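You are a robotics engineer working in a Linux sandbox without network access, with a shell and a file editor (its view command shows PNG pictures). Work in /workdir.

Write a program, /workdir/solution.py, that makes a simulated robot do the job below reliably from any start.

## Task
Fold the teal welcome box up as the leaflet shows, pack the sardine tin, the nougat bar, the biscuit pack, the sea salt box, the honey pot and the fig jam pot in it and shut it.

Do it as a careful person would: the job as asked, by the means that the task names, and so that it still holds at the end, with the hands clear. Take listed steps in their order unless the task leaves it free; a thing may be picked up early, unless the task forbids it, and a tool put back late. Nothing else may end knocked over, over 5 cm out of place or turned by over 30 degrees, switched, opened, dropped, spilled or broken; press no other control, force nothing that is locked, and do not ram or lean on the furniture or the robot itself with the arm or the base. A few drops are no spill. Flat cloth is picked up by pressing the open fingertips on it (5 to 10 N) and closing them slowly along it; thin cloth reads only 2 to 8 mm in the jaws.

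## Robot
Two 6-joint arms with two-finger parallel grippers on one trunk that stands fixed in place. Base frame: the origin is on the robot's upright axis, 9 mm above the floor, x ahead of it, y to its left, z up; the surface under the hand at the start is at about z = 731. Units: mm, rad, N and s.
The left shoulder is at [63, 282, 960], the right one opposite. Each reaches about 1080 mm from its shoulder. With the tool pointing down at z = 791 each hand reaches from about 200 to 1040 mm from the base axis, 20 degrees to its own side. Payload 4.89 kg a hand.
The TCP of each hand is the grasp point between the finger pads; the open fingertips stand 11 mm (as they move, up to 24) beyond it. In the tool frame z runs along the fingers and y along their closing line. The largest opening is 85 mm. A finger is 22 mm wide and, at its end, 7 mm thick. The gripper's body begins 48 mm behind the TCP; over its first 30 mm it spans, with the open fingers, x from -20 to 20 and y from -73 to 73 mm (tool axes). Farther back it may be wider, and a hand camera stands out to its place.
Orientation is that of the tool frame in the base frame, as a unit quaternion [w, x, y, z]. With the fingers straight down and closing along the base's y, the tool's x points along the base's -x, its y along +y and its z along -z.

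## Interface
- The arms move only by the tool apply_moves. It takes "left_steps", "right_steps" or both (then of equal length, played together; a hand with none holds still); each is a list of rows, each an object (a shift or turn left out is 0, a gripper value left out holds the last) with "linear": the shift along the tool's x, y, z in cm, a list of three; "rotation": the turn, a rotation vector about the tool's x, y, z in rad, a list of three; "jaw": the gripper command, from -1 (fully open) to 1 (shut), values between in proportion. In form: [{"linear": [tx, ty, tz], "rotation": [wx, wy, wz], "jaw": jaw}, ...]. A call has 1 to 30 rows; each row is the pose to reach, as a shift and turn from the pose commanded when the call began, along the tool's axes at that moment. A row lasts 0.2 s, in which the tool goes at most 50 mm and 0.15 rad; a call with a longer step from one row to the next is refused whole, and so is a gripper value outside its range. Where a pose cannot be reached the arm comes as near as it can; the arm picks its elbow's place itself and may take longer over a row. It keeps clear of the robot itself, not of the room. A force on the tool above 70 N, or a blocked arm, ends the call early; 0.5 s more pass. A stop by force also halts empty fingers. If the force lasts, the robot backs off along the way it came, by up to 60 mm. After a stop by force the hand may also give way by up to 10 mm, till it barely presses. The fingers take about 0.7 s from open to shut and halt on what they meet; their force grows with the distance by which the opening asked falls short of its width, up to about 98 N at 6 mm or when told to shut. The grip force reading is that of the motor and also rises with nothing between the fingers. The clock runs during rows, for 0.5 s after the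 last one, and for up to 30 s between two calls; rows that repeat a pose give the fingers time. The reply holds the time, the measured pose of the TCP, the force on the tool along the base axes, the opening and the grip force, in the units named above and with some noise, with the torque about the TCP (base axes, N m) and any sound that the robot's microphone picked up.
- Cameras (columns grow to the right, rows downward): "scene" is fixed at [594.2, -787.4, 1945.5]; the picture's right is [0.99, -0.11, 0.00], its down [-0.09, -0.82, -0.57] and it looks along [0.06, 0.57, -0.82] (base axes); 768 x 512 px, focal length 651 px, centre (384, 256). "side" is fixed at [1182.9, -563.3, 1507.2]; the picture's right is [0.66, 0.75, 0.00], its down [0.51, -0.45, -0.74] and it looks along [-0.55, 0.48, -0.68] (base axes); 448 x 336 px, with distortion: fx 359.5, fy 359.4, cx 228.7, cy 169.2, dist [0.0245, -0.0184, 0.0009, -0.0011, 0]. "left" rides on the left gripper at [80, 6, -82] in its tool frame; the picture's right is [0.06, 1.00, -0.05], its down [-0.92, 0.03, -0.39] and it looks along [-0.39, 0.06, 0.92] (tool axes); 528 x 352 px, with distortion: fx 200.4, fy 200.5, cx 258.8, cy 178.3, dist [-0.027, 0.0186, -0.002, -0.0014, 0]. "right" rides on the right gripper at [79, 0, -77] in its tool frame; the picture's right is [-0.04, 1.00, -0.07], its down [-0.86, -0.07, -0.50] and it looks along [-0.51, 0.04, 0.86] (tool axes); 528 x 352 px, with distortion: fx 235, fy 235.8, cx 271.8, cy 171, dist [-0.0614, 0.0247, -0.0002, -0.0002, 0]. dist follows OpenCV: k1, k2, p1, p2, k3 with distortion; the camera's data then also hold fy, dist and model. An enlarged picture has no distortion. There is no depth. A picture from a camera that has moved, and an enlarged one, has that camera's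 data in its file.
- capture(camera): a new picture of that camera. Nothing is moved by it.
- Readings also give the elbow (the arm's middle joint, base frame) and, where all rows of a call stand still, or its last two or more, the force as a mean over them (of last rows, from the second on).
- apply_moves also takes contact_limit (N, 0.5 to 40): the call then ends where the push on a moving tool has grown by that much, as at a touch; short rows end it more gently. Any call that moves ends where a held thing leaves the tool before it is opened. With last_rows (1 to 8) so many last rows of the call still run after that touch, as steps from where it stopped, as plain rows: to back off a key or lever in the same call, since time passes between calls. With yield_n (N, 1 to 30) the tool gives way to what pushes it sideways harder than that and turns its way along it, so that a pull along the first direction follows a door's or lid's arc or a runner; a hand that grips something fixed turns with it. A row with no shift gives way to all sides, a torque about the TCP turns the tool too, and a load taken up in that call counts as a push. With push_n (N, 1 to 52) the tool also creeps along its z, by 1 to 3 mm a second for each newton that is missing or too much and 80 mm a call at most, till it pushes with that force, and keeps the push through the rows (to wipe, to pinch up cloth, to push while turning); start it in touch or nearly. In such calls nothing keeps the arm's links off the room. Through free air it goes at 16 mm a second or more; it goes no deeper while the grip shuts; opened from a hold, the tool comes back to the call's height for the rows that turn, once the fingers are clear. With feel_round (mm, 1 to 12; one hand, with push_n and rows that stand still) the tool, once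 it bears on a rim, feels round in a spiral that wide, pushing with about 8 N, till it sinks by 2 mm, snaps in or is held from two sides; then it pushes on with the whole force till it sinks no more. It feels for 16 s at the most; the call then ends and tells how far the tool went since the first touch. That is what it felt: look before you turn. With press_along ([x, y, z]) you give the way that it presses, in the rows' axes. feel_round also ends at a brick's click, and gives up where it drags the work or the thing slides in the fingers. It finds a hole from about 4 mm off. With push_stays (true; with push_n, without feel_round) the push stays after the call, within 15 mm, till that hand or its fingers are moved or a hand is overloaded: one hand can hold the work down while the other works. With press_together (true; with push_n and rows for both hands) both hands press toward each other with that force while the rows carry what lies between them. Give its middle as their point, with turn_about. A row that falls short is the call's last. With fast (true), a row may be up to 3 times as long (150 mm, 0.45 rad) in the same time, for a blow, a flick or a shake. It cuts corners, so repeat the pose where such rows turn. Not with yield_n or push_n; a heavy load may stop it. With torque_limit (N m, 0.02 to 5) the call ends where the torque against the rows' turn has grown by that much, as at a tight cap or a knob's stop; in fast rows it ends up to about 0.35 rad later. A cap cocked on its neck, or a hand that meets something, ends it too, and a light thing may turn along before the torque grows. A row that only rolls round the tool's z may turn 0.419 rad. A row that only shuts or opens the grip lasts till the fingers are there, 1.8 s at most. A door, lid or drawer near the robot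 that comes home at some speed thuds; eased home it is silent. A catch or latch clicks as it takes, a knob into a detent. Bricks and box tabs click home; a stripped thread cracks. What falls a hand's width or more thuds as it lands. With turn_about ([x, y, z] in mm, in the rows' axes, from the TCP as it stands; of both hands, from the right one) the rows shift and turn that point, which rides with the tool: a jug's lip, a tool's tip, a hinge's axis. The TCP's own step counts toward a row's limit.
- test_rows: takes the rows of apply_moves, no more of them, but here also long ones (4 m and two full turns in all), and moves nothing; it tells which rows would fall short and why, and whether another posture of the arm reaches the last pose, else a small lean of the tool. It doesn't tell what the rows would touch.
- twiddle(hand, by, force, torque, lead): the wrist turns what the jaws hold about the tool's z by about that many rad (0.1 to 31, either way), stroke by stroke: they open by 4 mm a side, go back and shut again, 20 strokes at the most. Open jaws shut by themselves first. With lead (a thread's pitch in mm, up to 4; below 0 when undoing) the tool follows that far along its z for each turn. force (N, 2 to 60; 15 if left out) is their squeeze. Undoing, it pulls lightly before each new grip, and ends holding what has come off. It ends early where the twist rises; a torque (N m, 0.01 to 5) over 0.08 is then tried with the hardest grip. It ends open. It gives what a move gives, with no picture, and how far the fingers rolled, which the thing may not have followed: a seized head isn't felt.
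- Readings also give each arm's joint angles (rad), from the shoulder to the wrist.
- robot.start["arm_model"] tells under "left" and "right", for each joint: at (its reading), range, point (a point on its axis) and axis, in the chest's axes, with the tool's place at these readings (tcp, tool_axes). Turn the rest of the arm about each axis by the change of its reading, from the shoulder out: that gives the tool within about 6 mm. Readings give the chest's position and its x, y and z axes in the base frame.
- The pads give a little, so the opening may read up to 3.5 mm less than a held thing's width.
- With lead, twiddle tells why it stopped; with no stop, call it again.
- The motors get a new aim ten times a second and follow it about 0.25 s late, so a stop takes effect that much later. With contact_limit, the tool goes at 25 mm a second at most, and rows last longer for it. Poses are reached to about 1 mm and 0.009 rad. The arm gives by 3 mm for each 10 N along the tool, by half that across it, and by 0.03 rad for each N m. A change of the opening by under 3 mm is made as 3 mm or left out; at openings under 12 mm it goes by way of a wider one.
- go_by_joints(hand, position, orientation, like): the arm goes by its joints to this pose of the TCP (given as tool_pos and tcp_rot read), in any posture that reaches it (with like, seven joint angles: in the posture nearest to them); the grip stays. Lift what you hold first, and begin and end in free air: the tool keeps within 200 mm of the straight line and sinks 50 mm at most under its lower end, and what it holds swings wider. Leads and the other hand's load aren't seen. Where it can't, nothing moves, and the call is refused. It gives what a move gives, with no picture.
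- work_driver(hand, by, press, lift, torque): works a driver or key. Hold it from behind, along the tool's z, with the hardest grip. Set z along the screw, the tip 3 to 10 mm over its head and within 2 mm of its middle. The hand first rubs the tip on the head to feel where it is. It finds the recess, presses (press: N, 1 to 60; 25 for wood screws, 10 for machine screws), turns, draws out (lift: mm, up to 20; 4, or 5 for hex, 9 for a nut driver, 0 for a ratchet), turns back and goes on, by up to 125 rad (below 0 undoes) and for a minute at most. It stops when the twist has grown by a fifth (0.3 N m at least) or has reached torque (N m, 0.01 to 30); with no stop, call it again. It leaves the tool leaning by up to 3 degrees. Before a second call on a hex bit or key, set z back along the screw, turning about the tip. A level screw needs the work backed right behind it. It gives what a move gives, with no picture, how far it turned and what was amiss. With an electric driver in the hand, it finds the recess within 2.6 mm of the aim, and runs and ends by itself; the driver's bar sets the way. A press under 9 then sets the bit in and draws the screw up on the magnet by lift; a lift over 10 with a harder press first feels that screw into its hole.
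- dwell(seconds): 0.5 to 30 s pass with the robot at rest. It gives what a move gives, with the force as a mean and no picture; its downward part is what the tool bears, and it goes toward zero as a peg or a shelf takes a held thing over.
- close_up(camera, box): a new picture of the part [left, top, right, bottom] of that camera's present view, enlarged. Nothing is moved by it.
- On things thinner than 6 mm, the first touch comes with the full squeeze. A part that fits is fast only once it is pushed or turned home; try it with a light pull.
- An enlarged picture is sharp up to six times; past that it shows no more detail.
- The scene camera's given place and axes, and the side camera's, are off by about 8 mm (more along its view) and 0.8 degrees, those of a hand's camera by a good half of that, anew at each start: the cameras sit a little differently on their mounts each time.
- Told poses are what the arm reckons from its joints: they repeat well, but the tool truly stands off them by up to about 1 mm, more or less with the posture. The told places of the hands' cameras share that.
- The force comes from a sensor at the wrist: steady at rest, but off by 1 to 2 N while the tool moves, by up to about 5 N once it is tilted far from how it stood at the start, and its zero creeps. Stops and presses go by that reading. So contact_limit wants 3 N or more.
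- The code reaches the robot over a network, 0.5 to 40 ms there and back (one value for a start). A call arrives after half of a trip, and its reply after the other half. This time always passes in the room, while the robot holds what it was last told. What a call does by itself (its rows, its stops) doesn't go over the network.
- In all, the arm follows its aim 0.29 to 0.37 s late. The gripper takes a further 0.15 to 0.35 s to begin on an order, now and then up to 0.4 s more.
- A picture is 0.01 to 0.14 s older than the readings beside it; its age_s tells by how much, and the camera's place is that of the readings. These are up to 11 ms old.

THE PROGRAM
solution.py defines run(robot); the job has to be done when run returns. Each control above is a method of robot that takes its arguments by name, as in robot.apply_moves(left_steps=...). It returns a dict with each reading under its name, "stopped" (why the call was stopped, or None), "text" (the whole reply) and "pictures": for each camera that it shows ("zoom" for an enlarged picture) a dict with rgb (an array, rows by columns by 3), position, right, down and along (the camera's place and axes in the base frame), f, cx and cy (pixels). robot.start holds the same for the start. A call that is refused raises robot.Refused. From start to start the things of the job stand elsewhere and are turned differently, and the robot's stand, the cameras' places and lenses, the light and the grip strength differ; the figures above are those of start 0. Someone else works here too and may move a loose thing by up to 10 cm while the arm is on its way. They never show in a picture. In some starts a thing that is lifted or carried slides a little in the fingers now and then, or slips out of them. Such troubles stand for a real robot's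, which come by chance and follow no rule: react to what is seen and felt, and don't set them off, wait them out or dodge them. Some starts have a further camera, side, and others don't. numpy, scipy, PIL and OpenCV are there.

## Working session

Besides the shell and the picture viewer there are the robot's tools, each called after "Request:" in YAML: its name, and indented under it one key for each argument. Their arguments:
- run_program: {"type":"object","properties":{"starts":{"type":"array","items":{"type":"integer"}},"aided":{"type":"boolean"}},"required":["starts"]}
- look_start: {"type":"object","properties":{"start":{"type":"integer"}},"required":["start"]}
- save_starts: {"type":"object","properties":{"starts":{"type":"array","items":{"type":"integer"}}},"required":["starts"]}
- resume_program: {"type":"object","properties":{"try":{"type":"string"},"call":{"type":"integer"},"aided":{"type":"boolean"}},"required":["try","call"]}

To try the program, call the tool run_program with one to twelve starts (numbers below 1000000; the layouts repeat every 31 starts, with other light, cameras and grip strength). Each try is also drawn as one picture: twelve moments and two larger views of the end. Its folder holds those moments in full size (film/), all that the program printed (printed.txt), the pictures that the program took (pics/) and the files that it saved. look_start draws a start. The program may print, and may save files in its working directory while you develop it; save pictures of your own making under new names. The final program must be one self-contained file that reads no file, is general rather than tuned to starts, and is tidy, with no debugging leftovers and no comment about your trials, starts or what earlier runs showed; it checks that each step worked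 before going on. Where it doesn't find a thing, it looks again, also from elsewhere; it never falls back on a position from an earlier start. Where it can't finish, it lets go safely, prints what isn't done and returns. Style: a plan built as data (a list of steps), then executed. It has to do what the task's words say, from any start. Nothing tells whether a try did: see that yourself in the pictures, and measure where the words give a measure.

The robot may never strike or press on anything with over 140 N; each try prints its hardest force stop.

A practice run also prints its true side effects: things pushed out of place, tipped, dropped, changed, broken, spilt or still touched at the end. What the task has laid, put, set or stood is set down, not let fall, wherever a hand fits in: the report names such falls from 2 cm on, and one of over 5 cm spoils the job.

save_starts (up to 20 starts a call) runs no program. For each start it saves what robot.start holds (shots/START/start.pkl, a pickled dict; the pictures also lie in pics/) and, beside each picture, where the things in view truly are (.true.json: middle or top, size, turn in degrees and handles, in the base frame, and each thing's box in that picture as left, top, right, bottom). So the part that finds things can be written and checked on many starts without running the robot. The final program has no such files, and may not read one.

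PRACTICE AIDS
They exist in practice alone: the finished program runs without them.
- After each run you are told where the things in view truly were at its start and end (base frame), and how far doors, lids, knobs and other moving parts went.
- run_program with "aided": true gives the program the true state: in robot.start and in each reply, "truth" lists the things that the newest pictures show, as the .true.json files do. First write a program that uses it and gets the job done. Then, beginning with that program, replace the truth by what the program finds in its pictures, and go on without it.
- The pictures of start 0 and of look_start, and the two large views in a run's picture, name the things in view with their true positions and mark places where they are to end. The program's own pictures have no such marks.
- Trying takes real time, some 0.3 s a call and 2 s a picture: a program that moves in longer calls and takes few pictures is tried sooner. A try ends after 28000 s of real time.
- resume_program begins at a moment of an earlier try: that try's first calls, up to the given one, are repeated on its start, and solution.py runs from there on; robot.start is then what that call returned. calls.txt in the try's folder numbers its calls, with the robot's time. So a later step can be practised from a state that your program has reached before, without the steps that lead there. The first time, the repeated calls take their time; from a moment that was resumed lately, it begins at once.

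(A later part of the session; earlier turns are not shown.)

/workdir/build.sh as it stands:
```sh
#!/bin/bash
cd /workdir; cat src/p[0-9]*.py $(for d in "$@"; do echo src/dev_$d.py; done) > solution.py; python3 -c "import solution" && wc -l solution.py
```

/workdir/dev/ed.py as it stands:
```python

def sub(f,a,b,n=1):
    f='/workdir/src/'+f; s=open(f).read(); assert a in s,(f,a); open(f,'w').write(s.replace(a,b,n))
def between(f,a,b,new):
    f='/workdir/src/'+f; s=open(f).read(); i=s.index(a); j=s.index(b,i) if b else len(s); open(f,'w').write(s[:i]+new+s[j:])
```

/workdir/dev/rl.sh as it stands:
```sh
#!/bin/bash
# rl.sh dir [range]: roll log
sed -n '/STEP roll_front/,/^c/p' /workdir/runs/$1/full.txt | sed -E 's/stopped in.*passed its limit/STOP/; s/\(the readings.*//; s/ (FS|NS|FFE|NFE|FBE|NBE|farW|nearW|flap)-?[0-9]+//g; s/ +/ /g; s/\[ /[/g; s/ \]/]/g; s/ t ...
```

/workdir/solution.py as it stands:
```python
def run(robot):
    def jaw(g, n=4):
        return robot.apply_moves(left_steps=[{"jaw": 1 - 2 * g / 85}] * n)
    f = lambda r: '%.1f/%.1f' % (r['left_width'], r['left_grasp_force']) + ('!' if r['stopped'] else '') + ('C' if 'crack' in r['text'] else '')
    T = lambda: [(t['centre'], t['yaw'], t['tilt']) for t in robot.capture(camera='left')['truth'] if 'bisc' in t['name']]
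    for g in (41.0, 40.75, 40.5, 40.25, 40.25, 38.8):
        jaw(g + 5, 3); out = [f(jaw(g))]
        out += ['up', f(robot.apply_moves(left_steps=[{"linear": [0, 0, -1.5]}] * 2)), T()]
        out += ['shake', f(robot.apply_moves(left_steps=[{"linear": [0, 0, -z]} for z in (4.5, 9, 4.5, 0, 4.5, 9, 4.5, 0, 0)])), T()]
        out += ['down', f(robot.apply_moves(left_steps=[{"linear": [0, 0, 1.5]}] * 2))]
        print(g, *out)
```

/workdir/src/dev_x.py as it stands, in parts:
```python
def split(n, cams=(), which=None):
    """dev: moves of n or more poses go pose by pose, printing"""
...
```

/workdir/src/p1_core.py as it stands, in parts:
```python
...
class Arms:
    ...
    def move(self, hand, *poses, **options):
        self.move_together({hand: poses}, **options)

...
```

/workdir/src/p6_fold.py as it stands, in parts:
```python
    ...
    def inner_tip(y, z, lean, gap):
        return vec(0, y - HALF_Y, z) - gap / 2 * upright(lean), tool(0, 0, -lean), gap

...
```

```bash
cd /workdir
cat > /tmp/e6.py <<'E'
exec(open('/workdir/dev/ed.py').read())
between('p6_fold.py','    arms.move("left", inner_tip(43, 4.5, 0, 45)','    arms.move("left", inner_tip(10, 5, 0, 14)','''    # The wall's edge sticks to the pad: lead it down its arc, then level, which lifts the tabs over the floor.
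    arc = (40.5, 13.5, 8), (37.3, 10, 5), (34.1, 7, 2), (30.9, 4.5, 0)
    for y, z, lean in (*arc, *((y, 4, 0) for y in (27.5, 24, 20, 16, 12, 7))):
        arms.move("left", inner_tip(y, z, lean, y + 1.5), step=8, wait=1)
''')
E
python3 /tmp/e6.py; for s in 0 24 29 5 22 16 8; do echo $s $(grep "STEP roll" runs/057_start$s/full.txt); done
cat >> src/dev_b.py <<'E'
def auto_resume(robot, table):
    """dev: pick the resume point by the robot's time"""
    global RESUME
    def at(d, c): return [float(l.split()[1]) for l in open('/workdir/runs/%s/calls.txt' % d) if l.split()[0] == str(c)][0]
    RESUME = min(table, key=lambda x: abs(at(*x) - robot.start['t']))
_run2 = run
def run(robot):
    if TABLE: auto_resume(robot, TABLE)
    _run2(robot)
TABLE = None
E
cat > dev/res.sh <<'E'
#!/bin/bash
# res.sh 'step' nsteps dir... : dev build that resumes at this step in any of these tries
cd /workdir; ./build.sh log b $X >/dev/null; st=$1; n=$2; shift 2; T=""
for d in "$@"; do c=$(grep -m1 "STEP $st" runs/$d/full.txt | awk '{print $NF}'); T="$T('$d',$c),"; echo -n "$d $c; "; done; echo "TABLE=[$T]; STEPS=$n" >> solution.py
E
chmod +x dev/res.sh; dev/res.sh roll_front 1 057_start{5,0,22,24,29,16,8}
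```

```text
0 STEP roll_front after call 106
24 STEP roll_front after call 267
29 STEP roll_front after call 145
5 STEP roll_front after call 116
22 STEP roll_front after call 115
16 STEP roll_front after call 149
8 STEP roll_front after call 158
057_start5 116; 057_start0 106; 057_start22 115; 057_start24 267; 057_start29 145; 057_start16 149; 057_start8 158; 
```

```bash
cd /workdir && wc -l src/*.py && cat dev/res.sh dev/rl.sh
```

```text
   20 src/dev_a.py
   63 src/dev_b.py
   24 src/dev_log.py
   13 src/dev_x.py
  396 src/p1_core.py
  291 src/p2_box.py
  169 src/p3_things.py
  200 src/p4_survey.py
  330 src/p5_carry.py
  435 src/p6_fold.py
   78 src/p7_plan.py
 2019 total
#!/bin/bash
# res.sh 'step' nsteps dir... : dev build that resumes at this step in any of these tries
cd /workdir; ./build.sh log b $X >/dev/null; st=$1; n=$2; shift 2; T=""
for d in "$@"; do c=$(grep -m1 "STEP $st" runs/$d/full.txt | awk '{print $NF}'); T="$T('$d',$c),"; echo -n "$d $c; "; done; echo "TABLE=[$T]; STEPS=$n" >> solution.py
#!/bin/bash
# rl.sh dir [range]: roll log
sed -n '/STEP roll_front/,/^c/p' /workdir/runs/$1/full.txt | sed -E 's/stopped in.*passed its limit/STOP/; s/\(the readings.*//; s/ (FS|NS|FFE|NFE|FBE|NBE|farW|nearW|flap)-?[0-9]+//g; s/ +/ /g; s/\[ /[/g; s/ \]/]/g; s/ t[0-9]+//; s/\[-?[0-9.]+ /[/g; s/([0-9])\.[0-9]?([] ])/\1\2/g' | cut -c1-110 | sed -n "${2:-2,\$}p"
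```

```bash
cd /workdir && cat src/p6_fold.py
```

```text
# ---------------------------------------------------------------------------------- folding

PRY_GAP = 26.0
GIVE = 0.36  # mm that a hand gives way for each newton across it
FLOOR_HOLD = ((0, -50), tool(-90, 0, -14))


def pry_poses(hand):
    """Where the fingers stand, upright, to lift the far side, the front and the lid off the table."""
    return {"far side": (vec(-SIDE_EDGE - 18, SIDE[hand] * 45, 0), tool(), PRY_GAP),
            "front": (vec(0, FRONT_EDGE - 18, 0), tool(-90), PRY_GAP),
            "lid": (vec(0, FLAP_EDGE + 18, 0), tool(-90), PRY_GAP)}


def pry(arms, hand, edge, inward, lean, rot, lift, push):
    """Get the fingers under a flat panel: one drags its edge up, the other takes it over lower down.

    The wrist leans along `lean` meanwhile. Returns the edge's point as it was felt.
    """
    half = PRY_GAP / 2 + 7
    sense = -lean @ np.cross(Z, inward)
    first, second = (PAD * inward - half * lean) @ rot, (PAD * inward + half * lean) @ rot
    roll = np.degrees(np.arcsin(lift / (2 * half)))
    level = turn(Z, -4 * sense) @ rot
    raised = turn(inward, roll * sense) @ level
    swapped = turn(inward, roll * sense) @ turn(Z, 4 * sense) @ rot

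    def corner_at(point, pose_rot=level, corner=first):
        return point - pose_rot @ corner, pose_rot, PRY_GAP

    start = edge - half * lean
    arms.travel(hand, corner_at(start - 7 * inward + 8 * Z))
    arms.move(hand, corner_at(start - 7 * inward - Z), corner_at(start + 3 * inward - Z), step=4)
    felt = arms.pose(hand)[0] + level @ first
    pressed = felt + inward * push * GIVE
    beside = pressed + 2 * half * cos_sin(roll)[0] * lean
    arms.move(hand, corner_at(pressed - 0.3 * Z),
              corner_at(pressed + (lift + 0.5) * Z + 0.7 * inward, raised),
              corner_at(beside + Z + 0.7 * inward, swapped, second), step=2.2)
    return felt + half * lean


def stand_by(arms, hand):
    """Hover beside the box on the hand's own side, with the box in view."""
    arms.lift_off(hand)
    arms.hover(hand, (-30, SIDE[hand] * 170, 150), tool(0, 10), PRY_GAP)


def hold_down(job, hand, place, rot, force):
    """Hold the box down with one hand, while the other one's camera sees where it lies."""
    job.arms.hover(hand, (*place, 70), rot, 0)
    job.eyes.track_box(OTHER[hand])
    job.arms.press(hand, place, rot, force)
    job.eyes.track_box(OTHER[hand])


def hold_floor(job, hand):
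    """Hold the floor down, the wrist leaning out of the other hand's way."""
    if hand not in job.arms.pressing:
        stand_by(job.arms, OTHER[hand])
        place = vec(0, SIDE[hand] * 58, 20)
        lean = job.arms.least_lean(hand, lambda lean: [(place, tool(0, lean, SIDE[hand] * 25), 0)])
        hold_down(job, hand, place[:2], tool(0, lean, SIDE[hand] * 25), 50)


def draw_closer(job):
    """Take the standing near side between the fingers and slide the box to its place of work."""
    arms = job.arms
    for _ in range(3):
        goal = Frame(arms.frame.from_base(job.work_place.origin), job.work_place.yaw - arms.frame.yaw)
        if np.linalg.norm(goal.origin) + 3 * abs(goal.yaw) < 6:
            return
        tip, rot = vec(HALF_X + 1, -10, 28), tool(-90)
        arms.lift_off("right")
        arms.rest("right")
        arms.travel("left", (tip, rot, 30))
        arms.move("left", (tip, rot, 0), wait=4)
        tip, rot = goal.to_base(tip), goal.rot @ rot
        arms.move("left", (tip, rot, None), step=5, wait=1)
        arms.move("left", (tip, rot, 30), wait=3)
        arms.move("left", (tip + 60 * Z, rot, None))
        arms.frame = job.work_place
        arms.hover("left", (-20, -80, 150), tool(0, 10), PRY_GAP)
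        job.eyes.track_box("left")
    raise Trouble("the box does not follow the hand")


def angle_from_above(job, hand, panel, point):
    """Hover with the camera over the point and measure the panel's angle."""
    job.arms.hover(hand, point + (-35, 0, 55), tool(), height=80)
    return job.eyes.measure_angle(hand, panel)


def fold_side(job, panel, sign):
    """Lift a side wall and bend it well past upright, so that it stays up when it springs back."""
    arms, rot = job.arms, tool()
    hand = "left" if sign > 0 else min(HANDS, key=lambda hand: max(arms.lack(hand, pry_poses(hand)["far side"]), -15))
    hold_floor(job, OTHER[hand])
    y, hinge, depth, bend = SIDE[hand] * 45, HALF_X, 9.0, 156

    def on_face(angle, radius, gap=None, deeper=0.0):
        c, s = cos_sin(angle)
        return vec(sign * (hinge + PAD + radius * c + 1.5 * s), y, 1.5 + radius * s - 1.5 * c - deeper), rot, gap

    def under_edge(angle):
        c, s = cos_sin(angle)
        return vec(sign * (hinge + PAD + 46.5 * c + 1.5 * s), y, 49.5 * s - 7), rot, None

    for push in (12, 15, 18, 20):
        if job.angles[panel] < 15:
            edge = pry(arms, hand, vec(sign * SIDE_EDGE, y, 0), -sign * X, SIDE[hand] * Y, rot, 7, push)
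            hinge = sign * edge[0] - WALL
        else:
            arms.travel(hand, (vec(sign * (SIDE_EDGE + 16), y, 4), rot, PRY_GAP), 75)
        arms.move(hand, *map(under_edge, (12, 20, 30, 40, 50, 60)), on_face(75, 40), on_face(90, 37))
        arms.move(hand, on_face(95, 39, 0))
        for _ in range(6):
            arms.move(hand, *(on_face(angle, 40) for angle in (112, 125, 140)), on_face(bend, 40, None, depth), step=15)
            lag = arms.pose(hand)[0][2] - on_face(bend, 40)[0][2]
            if lag < 2 - depth:
                break
            depth = min(14.0, depth + 0.7 * (lag - 2.7))
        arms.move(hand, *(on_face(angle, 37) for angle in (120, 100, 80, 65)))
        if angle_from_above(job, hand, panel, vec(sign * HALF_X, y, 50)) > 83:
            job.angles.update(dict.fromkeys(hanging_on(panel)[1:], -31.0))  # the floor has bent the ears back
            return
        bend += 3 * (job.angles[panel] > 15)
    raise Trouble(f"the {panel} does not stay up")


def fold_ear(job, panel, sign, hand):
    """Swing an ear of a standing side wall inward, far enough to stay across the box."""
    arms, end, bend = job.arms, SIDE[hand], 176 if hand == "left" else 172
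    hinge = vec(sign * HALF_X, end * EAR_HINGE, 0)
    if hand == "left":
        hold_floor(job, "right")
    else:
        hold_tray(job)

    def on_face(angle, lean):
        # High up and drawing toward the crease, the fingers keep the ear's corner out of the floor's slot.
        c, s = cos_sin(angle)
        normal = vec(sign * c, end * s, 0)
        radius, height = np.interp(angle, (-55, 30, 110), (38, 46, 37)), np.interp(angle, (110, 145), (32, 22))
        return against(hinge + vec(-sign * s * radius, end * c * radius, height) + 1.5 * normal, normal, tool(0, lean))

    lean = arms.least_lean(hand, lambda lean: [lifted(on_face(-55, lean), 46, 0)])
    for _ in range(3):
        start = max(job.angles[panel] - 35, -55) if job.angles[panel] > 20 else -55
        arms.travel(hand, on_face(start, lean), 75)
        angles = [*np.arange(start + 15, bend, 15), *[bend, 145, 120, 145] * 4, *np.linspace(bend, 60, 6)]
        arms.move(hand, *(on_face(angle, lean) for angle in angles), step=25)
        if angle_from_above(job, hand, panel, vec(sign * 70, end * 100, 50)) > 82:
            return
        bend += 4
    raise Trouble(f"the {panel} does not stay in")


def square_side(arms, sign):
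    """Push a side wall upright; where it sags, its ear stands too high for the wall to roll over it."""
    def beside(out, lean, z=50):
        return vec(sign * (HALF_X + out), -40, z) + tool(0, lean) @ vec(sign * PAD, 0, 12), tool(0, lean), 0

    lean = arms.least_lean("left", lambda lean: [beside(22, lean, 85)])
    arms.travel("left", beside(22, lean), 75)
    arms.move("left", *(beside(out, lean) for out in (0.5, 0.5, 0.5, 10)), step=4)


def raise_front(job):
    """Lift the front panel, bend its top over first and then raise the wall."""
    arms, rot = job.arms, tool(-90)
    hold_floor(job, "right")

    def circle(angle, radius=78, y=0.0, z=1.5):
        return y - radius * cos_sin(angle)[0], z + radius * cos_sin(angle)[1]

    way = [(-100 * cos_sin(angle)[0], 103 * cos_sin(angle)[1] - 12) for angle in (12, 20, 28)]
    way += [circle(angle, 53, -46, 2 - (angle - 40) / 12) for angle in (50, 65, 76)]
    way += [*map(circle, (52, 62, 72, 82, 90, 100, 110, 117)), (41, 60), (43, 50), (43, 50), (43, 50), (41, 60)]
    way += [*map(circle, (117, 100, 85)), (-30, 78), (-75, 72), (-85, 110)]
    for sign in (1, -1):
        square_side(arms, sign)
    for push in (12, 15, 18):
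        edge = pry(arms, "left", vec(0, FRONT_EDGE, 0), Y, X, rot, 12, push)
        arms.frame = arms.frame.moved(0, np.clip(edge[1] - FRONT_EDGE, -2, 2))
        job.angles.update({"front wall": 42.0, "wall top": 33.0})
        arms.move("left", *((vec(0, y - HALF_Y - PAD, z), rot, None) for y, z in way))
        arms.hover("left", (0, -175, 110), tool(0, 0, -30), 47)
        if job.eyes.measure_front("left") > 20:
            return
        job.eyes.track_box("left")
    raise Trouble("the front wall does not come up")


def roll_front(job):
    """Roll the inner wall over the ears, pinch it and push it down till its tabs click into the floor."""
    arms = job.arms
    hold_floor(job, "right")

    def inner_tip(y, z, lean, gap):
        return vec(0, y - HALF_Y, z) - gap / 2 * upright(lean), tool(0, 0, -lean), gap

    def folding(angle, radius, lean):
        c, s = cos_sin(angle)
        y = 6.8 + radius * c + s
        return inner_tip(y, 50.7 - radius * s - 1.5 * c, lean, (y + 2.5) / cos_sin(lean)[0])

    arms.travel("left", inner_tip(-92, 50, 30, 14), 100)
    arms.move("left", inner_tip(-62, 50, 30, 14), inner_tip(-48, 63, 30, 47), step=10, wait=1)
    over = ((-30, 74), (-10, 78), (10, 75), (26, 66), (35, 57), (39, 49))
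    arms.move("left", *(inner_tip(y, z, 30, 47) for y, z in over), step=7)
    for point in ((15, 31, 27), (30, 30, 24), (45, 29, 20), (56, 28, 17), (41, 33, 17), (40, 42, 15), (42, 49, 10)):
        arms.move("left", folding(*point), step=3, wait=1)
    # The wall's edge sticks to the pad: lead it down its arc, then level, which lifts the tabs over the floor.
    arc = (40.5, 13.5, 8), (37.3, 10, 5), (34.1, 7, 2), (30.9, 4.5, 0)
    for y, z, lean in (*arc, *((y, 4, 0) for y in (27.5, 24, 20, 16, 12, 7))):
        arms.move("left", inner_tip(y, z, lean, y + 1.5), step=8, wait=1)
    arms.move("left", inner_tip(10, 5, 0, 14), wait=2)
    arms.travel("left", inner_tip(10, 60, 0, 0), 65)
    for z in (46, 43, 40, 37):
        if arms.clicks < 2:
            arms.move("left", inner_tip(10, z, 0, 0), step=3, wait=1)
    arms.move("left", inner_tip(10, 90, 0, 0), step=20)
    if arms.clicks < 2:
        raise Trouble("the inner wall's tabs did not click home")
    job.angles.update(dict.fromkeys(LOCKED, 90.0))


def hold_tray(job):
    """Hold the tray down with the left hand, just behind the front wall."""
    if "left" not in job.arms.pressing:
        stand_by(job.arms, "right")
        hold_down(job, "left", *FLOOR_HOLD, 50)


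def raise_back(job):
    """Lift the lid by its end and swing it up, which bends the back wall upright."""
    arms, rot = job.arms, tool(-90)
    corner = vec(0, -PAD, 14) @ rot
    hold_tray(job)

    def at_edge(angle, lean, radius):
        leaning = turn(X, -lean) @ rot
        return HALF_Y * Y + radius * upright(angle) - leaning @ corner, leaning, None

    arc = [(20, 35), (30, 30), (45, 20), (60, 10), (75, 5)]
    for push in (8, 11, 14):
        length = pry(arms, "right", vec(0, FLAP_EDGE, 0), -Y, X, rot, 14, push)[1] - HALF_Y
        way = [(8, 0), (9, 35), *arc, (90, 0), (90, 0), (90, 0), *arc[::-1]]
        arms.move("right", *(at_edge(angle, lean, length - 2.8) for angle, lean in way),
                  at_edge(18, 35, length + 30), step=25)
        arms.hover("right", (0, 330, 230), tool(0, 0, 25), 85, 200)
        if job.eyes.measure_lid("right") > 11:
            return
    raise Trouble("the back wall does not come up")


HELD_WALL = 58.0  # the back wall's angle while the lid is held upright
LID_FOOT = vec(0, HALF_Y, 1.5) + WALL * upright(HELD_WALL)


def wing_tool(sign, lean):
    """The left hand reaches over the lid's top, turned so that the hands' cameras keep apart."""
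    return turn(X, 45) @ tool(15 * sign, lean)


def wing_lean(arms):
    return arms.least_lean("left", lambda lean: [(LID_FOOT + (-135, 38, 167), wing_tool(-1, lean), 0),
                                                 (LID_FOOT + (-137, -70, 162), wing_tool(-1, lean), 0)])


def take_lid(job):
    """Scoop the leaning lid up, grip it across the flap's crease and swing the back wall upright with it."""
    arms = job.arms
    hold_tray(job)
    rot = tool(0, wing_lean(arms))
    slope = lid_slope(job.angles)
    low = min(slope - 8, 14)

    def lower_tip(angle, tilt, depth, gap=85):
        lean = 90 - angle + tilt
        point = vec(0, HALF_Y, 1.5) + (FLAP_EDGE - HALF_Y - depth) * upright(angle)
        return point - max(gap / 2 - 1.5, 0) * upright(-lean), turn(X, -lean) @ rot, gap

    way = [(slope + 15, -30, -12), (low + 10, -30, -12), (low, -30, -12), (low, -25, 15), (24, -15, 15), (36, -5, 15),
           (40, 0, 35, 70), (40, 0, 65, 36)]
    arms.travel("right", lower_tip(*way[0]), 200)
    arms.move("right", *(lower_tip(*point) for point in way), step=30)
    arms.move("right", lower_tip(40, 0, 65, 12), lower_tip(40, 0, 65, 0), step=4, wait=4)
    if not 1.5 < arms.width("right") < 6:
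        arms.move("right", lower_tip(40, 0, 60, 36), lower_tip(40, 0, -30), step=15)
        raise Trouble("the lid is not between the fingers")
    # A light pull keeps the lid's own crease straight; where it slackens tells how deep the grip is.
    way = [(50, 0, 54), (60, 0, 50), (70, 0, 48), (80, 0, 47), *[(70, 0, 47), (88, 3, 47), (88, 3, 47)] * 3]
    arms.move("right", *(lower_tip(*point, 0) for point in way), step=20)
    for depth in range(49, 66, 3):
        arms.move("right", lower_tip(86, 0, depth, 0))
        if arms.force("right")[2] > -5:
            break
    arms.move("right", (LID_FOOT + (arms.pose("right")[0][2] - 1 - WALL) * Z, rot, 0), step=10, wait=1)
    job.angles.update({"back wall": HELD_WALL, "lid": 90 - HELD_WALL})
    arms.lift_off("left")


def fold_wing(job, panel, sign):
    """Hook a wing forward by its top edge, then bend it almost flat onto the lid."""
    arms, bend = job.arms, 172
    rot = wing_tool(sign, wing_lean(arms))

    def beside(out, y, z):
        return LID_FOOT + (sign * (LID_HALF + out), y, z), rot, 0

    def on_face(angle):
        c, s = cos_sin(angle)
        normal = vec(sign * s, c, 0)
        return against(beside(30 * c, -30 * s, 106)[0] + 1.5 * normal, normal, rot)

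    for _ in range(3):
        arms.travel("left", beside(45, -70, 162), 190)
        if job.angles[panel] < 55:
            arms.move("left", beside(40, 35, 166))
            arms.move("left", beside(40, 35, 133), beside(42, 5, 131), beside(34, -20, 122), beside(22, -28, 110), step=8)
        else:
            arms.move("left", on_face(50))
        angles = [*np.linspace(90, bend, 6), *[140, 115, 140, bend] * 3, *np.linspace(bend, 65, 6)]
        arms.move("left", *map(on_face, angles), beside(35, -70, 152), step=15)
        arms.hover("left", *beside(-55 * sign, -107, 152))
        if job.eyes.measure_angle("left", panel) > 83:
            return
        bend += 3
    raise Trouble(f"the {panel} does not stay in")


def fold_flap(job):
    """Take the flap alone and turn it over while the lid is laid back; it is left springy."""
    arms = job.arms
    rot = tool(0, wing_lean(arms))
    hold_down(job, "left", *FLOOR_HOLD, 20)
    grip = arms.pose("right")[0]
    higher = vec(*grip[:2], LID_FOOT[2] + LID + 14)
    crease = higher[1:] - (HALF_Y, 15.5)
    arms.move("right", (grip - 3 * Y, rot, 12), wait=3)
    arms.move("right", (higher - 3 * Y, rot, 12), (higher, rot, 0), step=20, wait=4)

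    def holding(lid, flap, gap=None, out=14):
        along = lid + flap + 5
        radius = np.interp(lid, (40, heading(crease)), (211, np.linalg.norm(crease)))
        return vec(grip[0], HALF_Y, 1.5) + radius * upright(lid) + out * upright(along), turn(X, along - 90) @ rot, gap

    way = (70, 20), (60, 32), (50, 45), (42, 58), (35, 70), (27, 85), (20, 100), (17, 115)
    arms.move("right", *(holding(*point) for point in way), step=15)
    held = 1.5 < arms.width("right") < 6
    arms.move("right", holding(20, 100), holding(25, 80), holding(30, 58), step=15)
    arms.move("right", holding(30, 58, 50), wait=3)
    arms.move("right", holding(30, 58, 50, 70))
    arms.hover("right", (20, 250, 230), tool(0, 15), 85, 200)
    job.angles["flap"] = 58.0
    job.eyes.measure_lid("right")
    if not held or job.eyes.measure_angle("right", "flap") < 35:
        raise Trouble("the flap is not folded")
    arms.lift_off("left")


def shut_lid(job):
    """The right hand swings the lid down while the left tucks the flap in and then presses it flush."""
    arms = job.arms

    def on_lid(wall, lid, radius, lean=45):
        normal = upright(wall + lid - 90)
        point = vec(0, HALF_Y, 1.5) + WALL * upright(wall) + radius * upright(wall + lid) + 1.5 * normal
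        return against(point, normal, tool(0, 0, lean))

    def face_at(y, z, lean=6):
        rot = tool(-90, 0, -lean)
        return vec(0, y, z) + PAD * rot[:, 0], rot, 0

    def on_flap(flap):
        tip = vec(0, HALF_Y, 1.5 + WALL) + LID * upright(158) + FLAP * upright(158 + flap) + 1.5 * upright(68 + flap)
        return face_at(tip[1], tip[2] - 7)

    arms.rest("right")
    if lid_slope(job.angles) < 90:
        arms.hover("left", (-30, -90, 170), tool(0, 10), 0, 170)
        job.eyes.track_box("left")
    arms.travel("left", face_at(-HALF_Y - 12, 33, 30), 120)
    arms.move("left", face_at(-HALF_Y - 1, 33, 30), step=6)
    low = min(lid_slope(job.angles) - 8, 18)
    arms.travel("right", on_lid(low, 3, 215, 40), 200)
    arms.move("right", on_lid(low, 3, 150, 60), step=20)
    # The wings pass the ears only if the back wall stands upright: push at its top, then go on over the lid's crease.
    way = (35, 3, 150), (55, 3, 150), (75, 3, 150), (35, 52, 15), (50, 40, 10), (70, 20, 8), (80, 10, 8)
    arms.move("right", *(on_lid(*point, 55) for point in way), step=15)
    way = (0, 8, 55), (20, 14), (40, 22), (55, 32), (62, 48), (68, 68), (70, 83)
    arms.move_gently("right", *(on_lid(89, *point) for point in way))
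    arms.move("left", face_at(-125, 33, 30), face_at(-125, 85), step=20)
    arms.move("left", *map(on_flap, (50, 60, 70, 80, 90, 100)), face_at(-73, 62), step=5)
    arms.move_together({"right": [on_lid(89, 76, 83), on_lid(89, 80, 84), on_lid(89, 85, 85)],
                        "left": [face_at(-73, 56), face_at(-74, 56), face_at(-76, 56)]}, step=2.5)
    arms.move("left", face_at(-95, 57), step=8)
    arms.travel("left", (vec(0, -58, 100), tool(-90), 0), 105)
    free = arms.force("left")
    for z in (74, 66, 58, 52.5):
        arms.move("left", (vec(0, -58, z), tool(-90), 0), step=6)
        if (arms.force("left") - free)[2] > 6:
            break
    arms.move("right", (arms.pose("right")[0] + (0, 90, 70), tool(0, 0, 30), 0), step=25)
    arms.rest("right")
    if not seen_shut(job):
        raise Trouble("the lid does not stay shut")


def seen_shut(job):
    job.arms.hover("left", (60, -110, 150), tool(-45, 15, -15), 85, 150)
    return job.eyes.lid_is_shut("left")


def push_back(job):
    """Slide the shut box away from the table's edge if it had to be folded close to it."""
    arms, rot = job.arms, tool(0, 15)
    for _ in range(3):
        if room_to_edge(job, arms.frame) > 15:
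            return
        way = next((way for way in range(10, 60, 5) if room_to_edge(job, arms.frame.moved(-way, 0)) > 25), 60)
        tip = against(vec(HALF_X + CARD / 2, 0, 16), X, rot)[0]
        arms.travel("left", (tip + 12 * X, rot, 70))
        arms.move("left", (tip - way * X, rot, None), step=5, wait=1)
        arms.move("left", (tip + (12 - way) * X, rot, None))
        arms.frame = arms.frame.moved(-way, 0)
        arms.hover("left", (-20, -80, 170), tool(0, 10), 85)
        job.eyes.track_box("left")
        if not seen_shut(job):
            raise Trouble("the lid has come open")
    raise Trouble("the box still stands at the table's edge")
```

Request:
resume_program:
  try: "057_start5"
  call: 116
  aided: true

```text
start 5: the program ran to its end; ended at 283 s after 27 calls; force stops 0; side effects: none; picture: runs/062_start5/film.png
truly, at the start (base frame, mm): teal welcome box middle [798.0, 41.0, 742.0], turned 169.0 degrees; sardine tin middle [810.0, -365.0, 753.0], turned -141.0 degrees; teal welcome box inside top [797.0, 39.0, 744.0], turned 169.0 degrees; nougat bar middle [700.0, -348.0, 752.0], turned -55.0 degrees; biscuit pack middle [795.0, -507.0, 755.0], turned -29.0 degrees; sea salt box middle [732.0, 326.0, 759.0], turned -52.0 degrees; honey pot middle [947.0, 237.0, 761.0], turned 71.0 degrees; fig jam pot middle [739.0, 406.0, 761.0], turned 61.0 degrees; teal welcome box right lid wing middle [646.0, -153.0, 742.0], turned to 0.0 degrees (shut 90.0, open 0.0); teal welcome box lid flap middle [735.0, -272.0, 742.0], turned to 0.0 degrees (shut 90.0, open 0.0); teal welcome box lid middle [755.0, -172.0, 742.0], turned to 0.0 degrees (shut 90.0, open 0.0); teal welcome box right back ear middle [657.0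, -44.0, 742.0], turned to 0.0 degrees (shut 90.0, open 0.0); teal welcome box back wall middle [776.0, -68.0, 742.0], turned to -0.0 degrees (shut 90.0, open 0.0); teal welcome box left lid wing middle [863.0, -197.0, 742.0], turned to 0.0 degrees (shut 90.0, open 0.0); teal welcome box right front ear middle [701.0, 175.0, 742.0], turned to -0.0 degrees (shut 90.0, open 0.0); teal welcome box right side middle [679.0, 65.0, 742.0], turned to 0.0 degrees (shut 90.0, open 0.0)
truly, at the end (base frame, mm): teal welcome box middle [778.0, 46.0, 742.0], turned 149.0 degrees; sardine tin middle [810.0, -365.0, 753.0], turned -141.0 degrees; teal welcome box inside top [777.0, 44.0, 744.0], turned 149.0 degrees; nougat bar middle [700.0, -348.0, 752.0], turned -55.0 degrees; biscuit pack middle [795.0, -507.0, 755.0], turned -29.0 degrees; sea salt box middle [732.0, 326.0, 759.0], turned -52.0 degrees; honey pot middle [947.0, 237.0, 761.0], turned 71.0 degrees; fig jam pot middle [739.0, 406.0, 761.0], turned 61.0 degrees; teal welcome box lid flap middle [612.0, -227.0, 742.0], turned to 0.0 degrees (shut 90.0, open 0.0)
truly, parts that move: teal welcome box right lid wing turns from 90 (shut) to 0 (open) degrees: 0 at the start, 0 to 0 on the way, 0 at the end; teal welcome box lid flap turns from 90 (shut) to 0 (open) degrees: 0 at the start, 0 to 0 on the way, 0 at the end; teal welcome box lid turns from 90 (shut) to 0 (open) degrees: 0 at the start, 0 to 0 on the way, -0 at the end; teal welcome box right back ear turns from 90 (shut) to 0 (open) degrees: 0 at the start, -59.7 to 0 on the way, -31.5 at the end; teal welcome box back wall turns from 90 (shut) to 0 (open) degrees: -0 at the start, -0.1 to -0 on the way, 0 at the end; teal welcome box left lid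 wing turns from 90 (shut) to 0 (open) degrees: 0 at the start, 0 to 0 on the way, 0 at the end; teal welcome box right front ear turns from 90 (shut) to 0 (open) degrees: -0 at the start, -59.8 to 112.6 on the way, 89.6 at the end; teal welcome box right side turns from 90 (shut) to 0 (open) degrees: 0 at the start, 0 to 156.2 on the way, 88.7 at the end
The box is folded, packed and shut.
```

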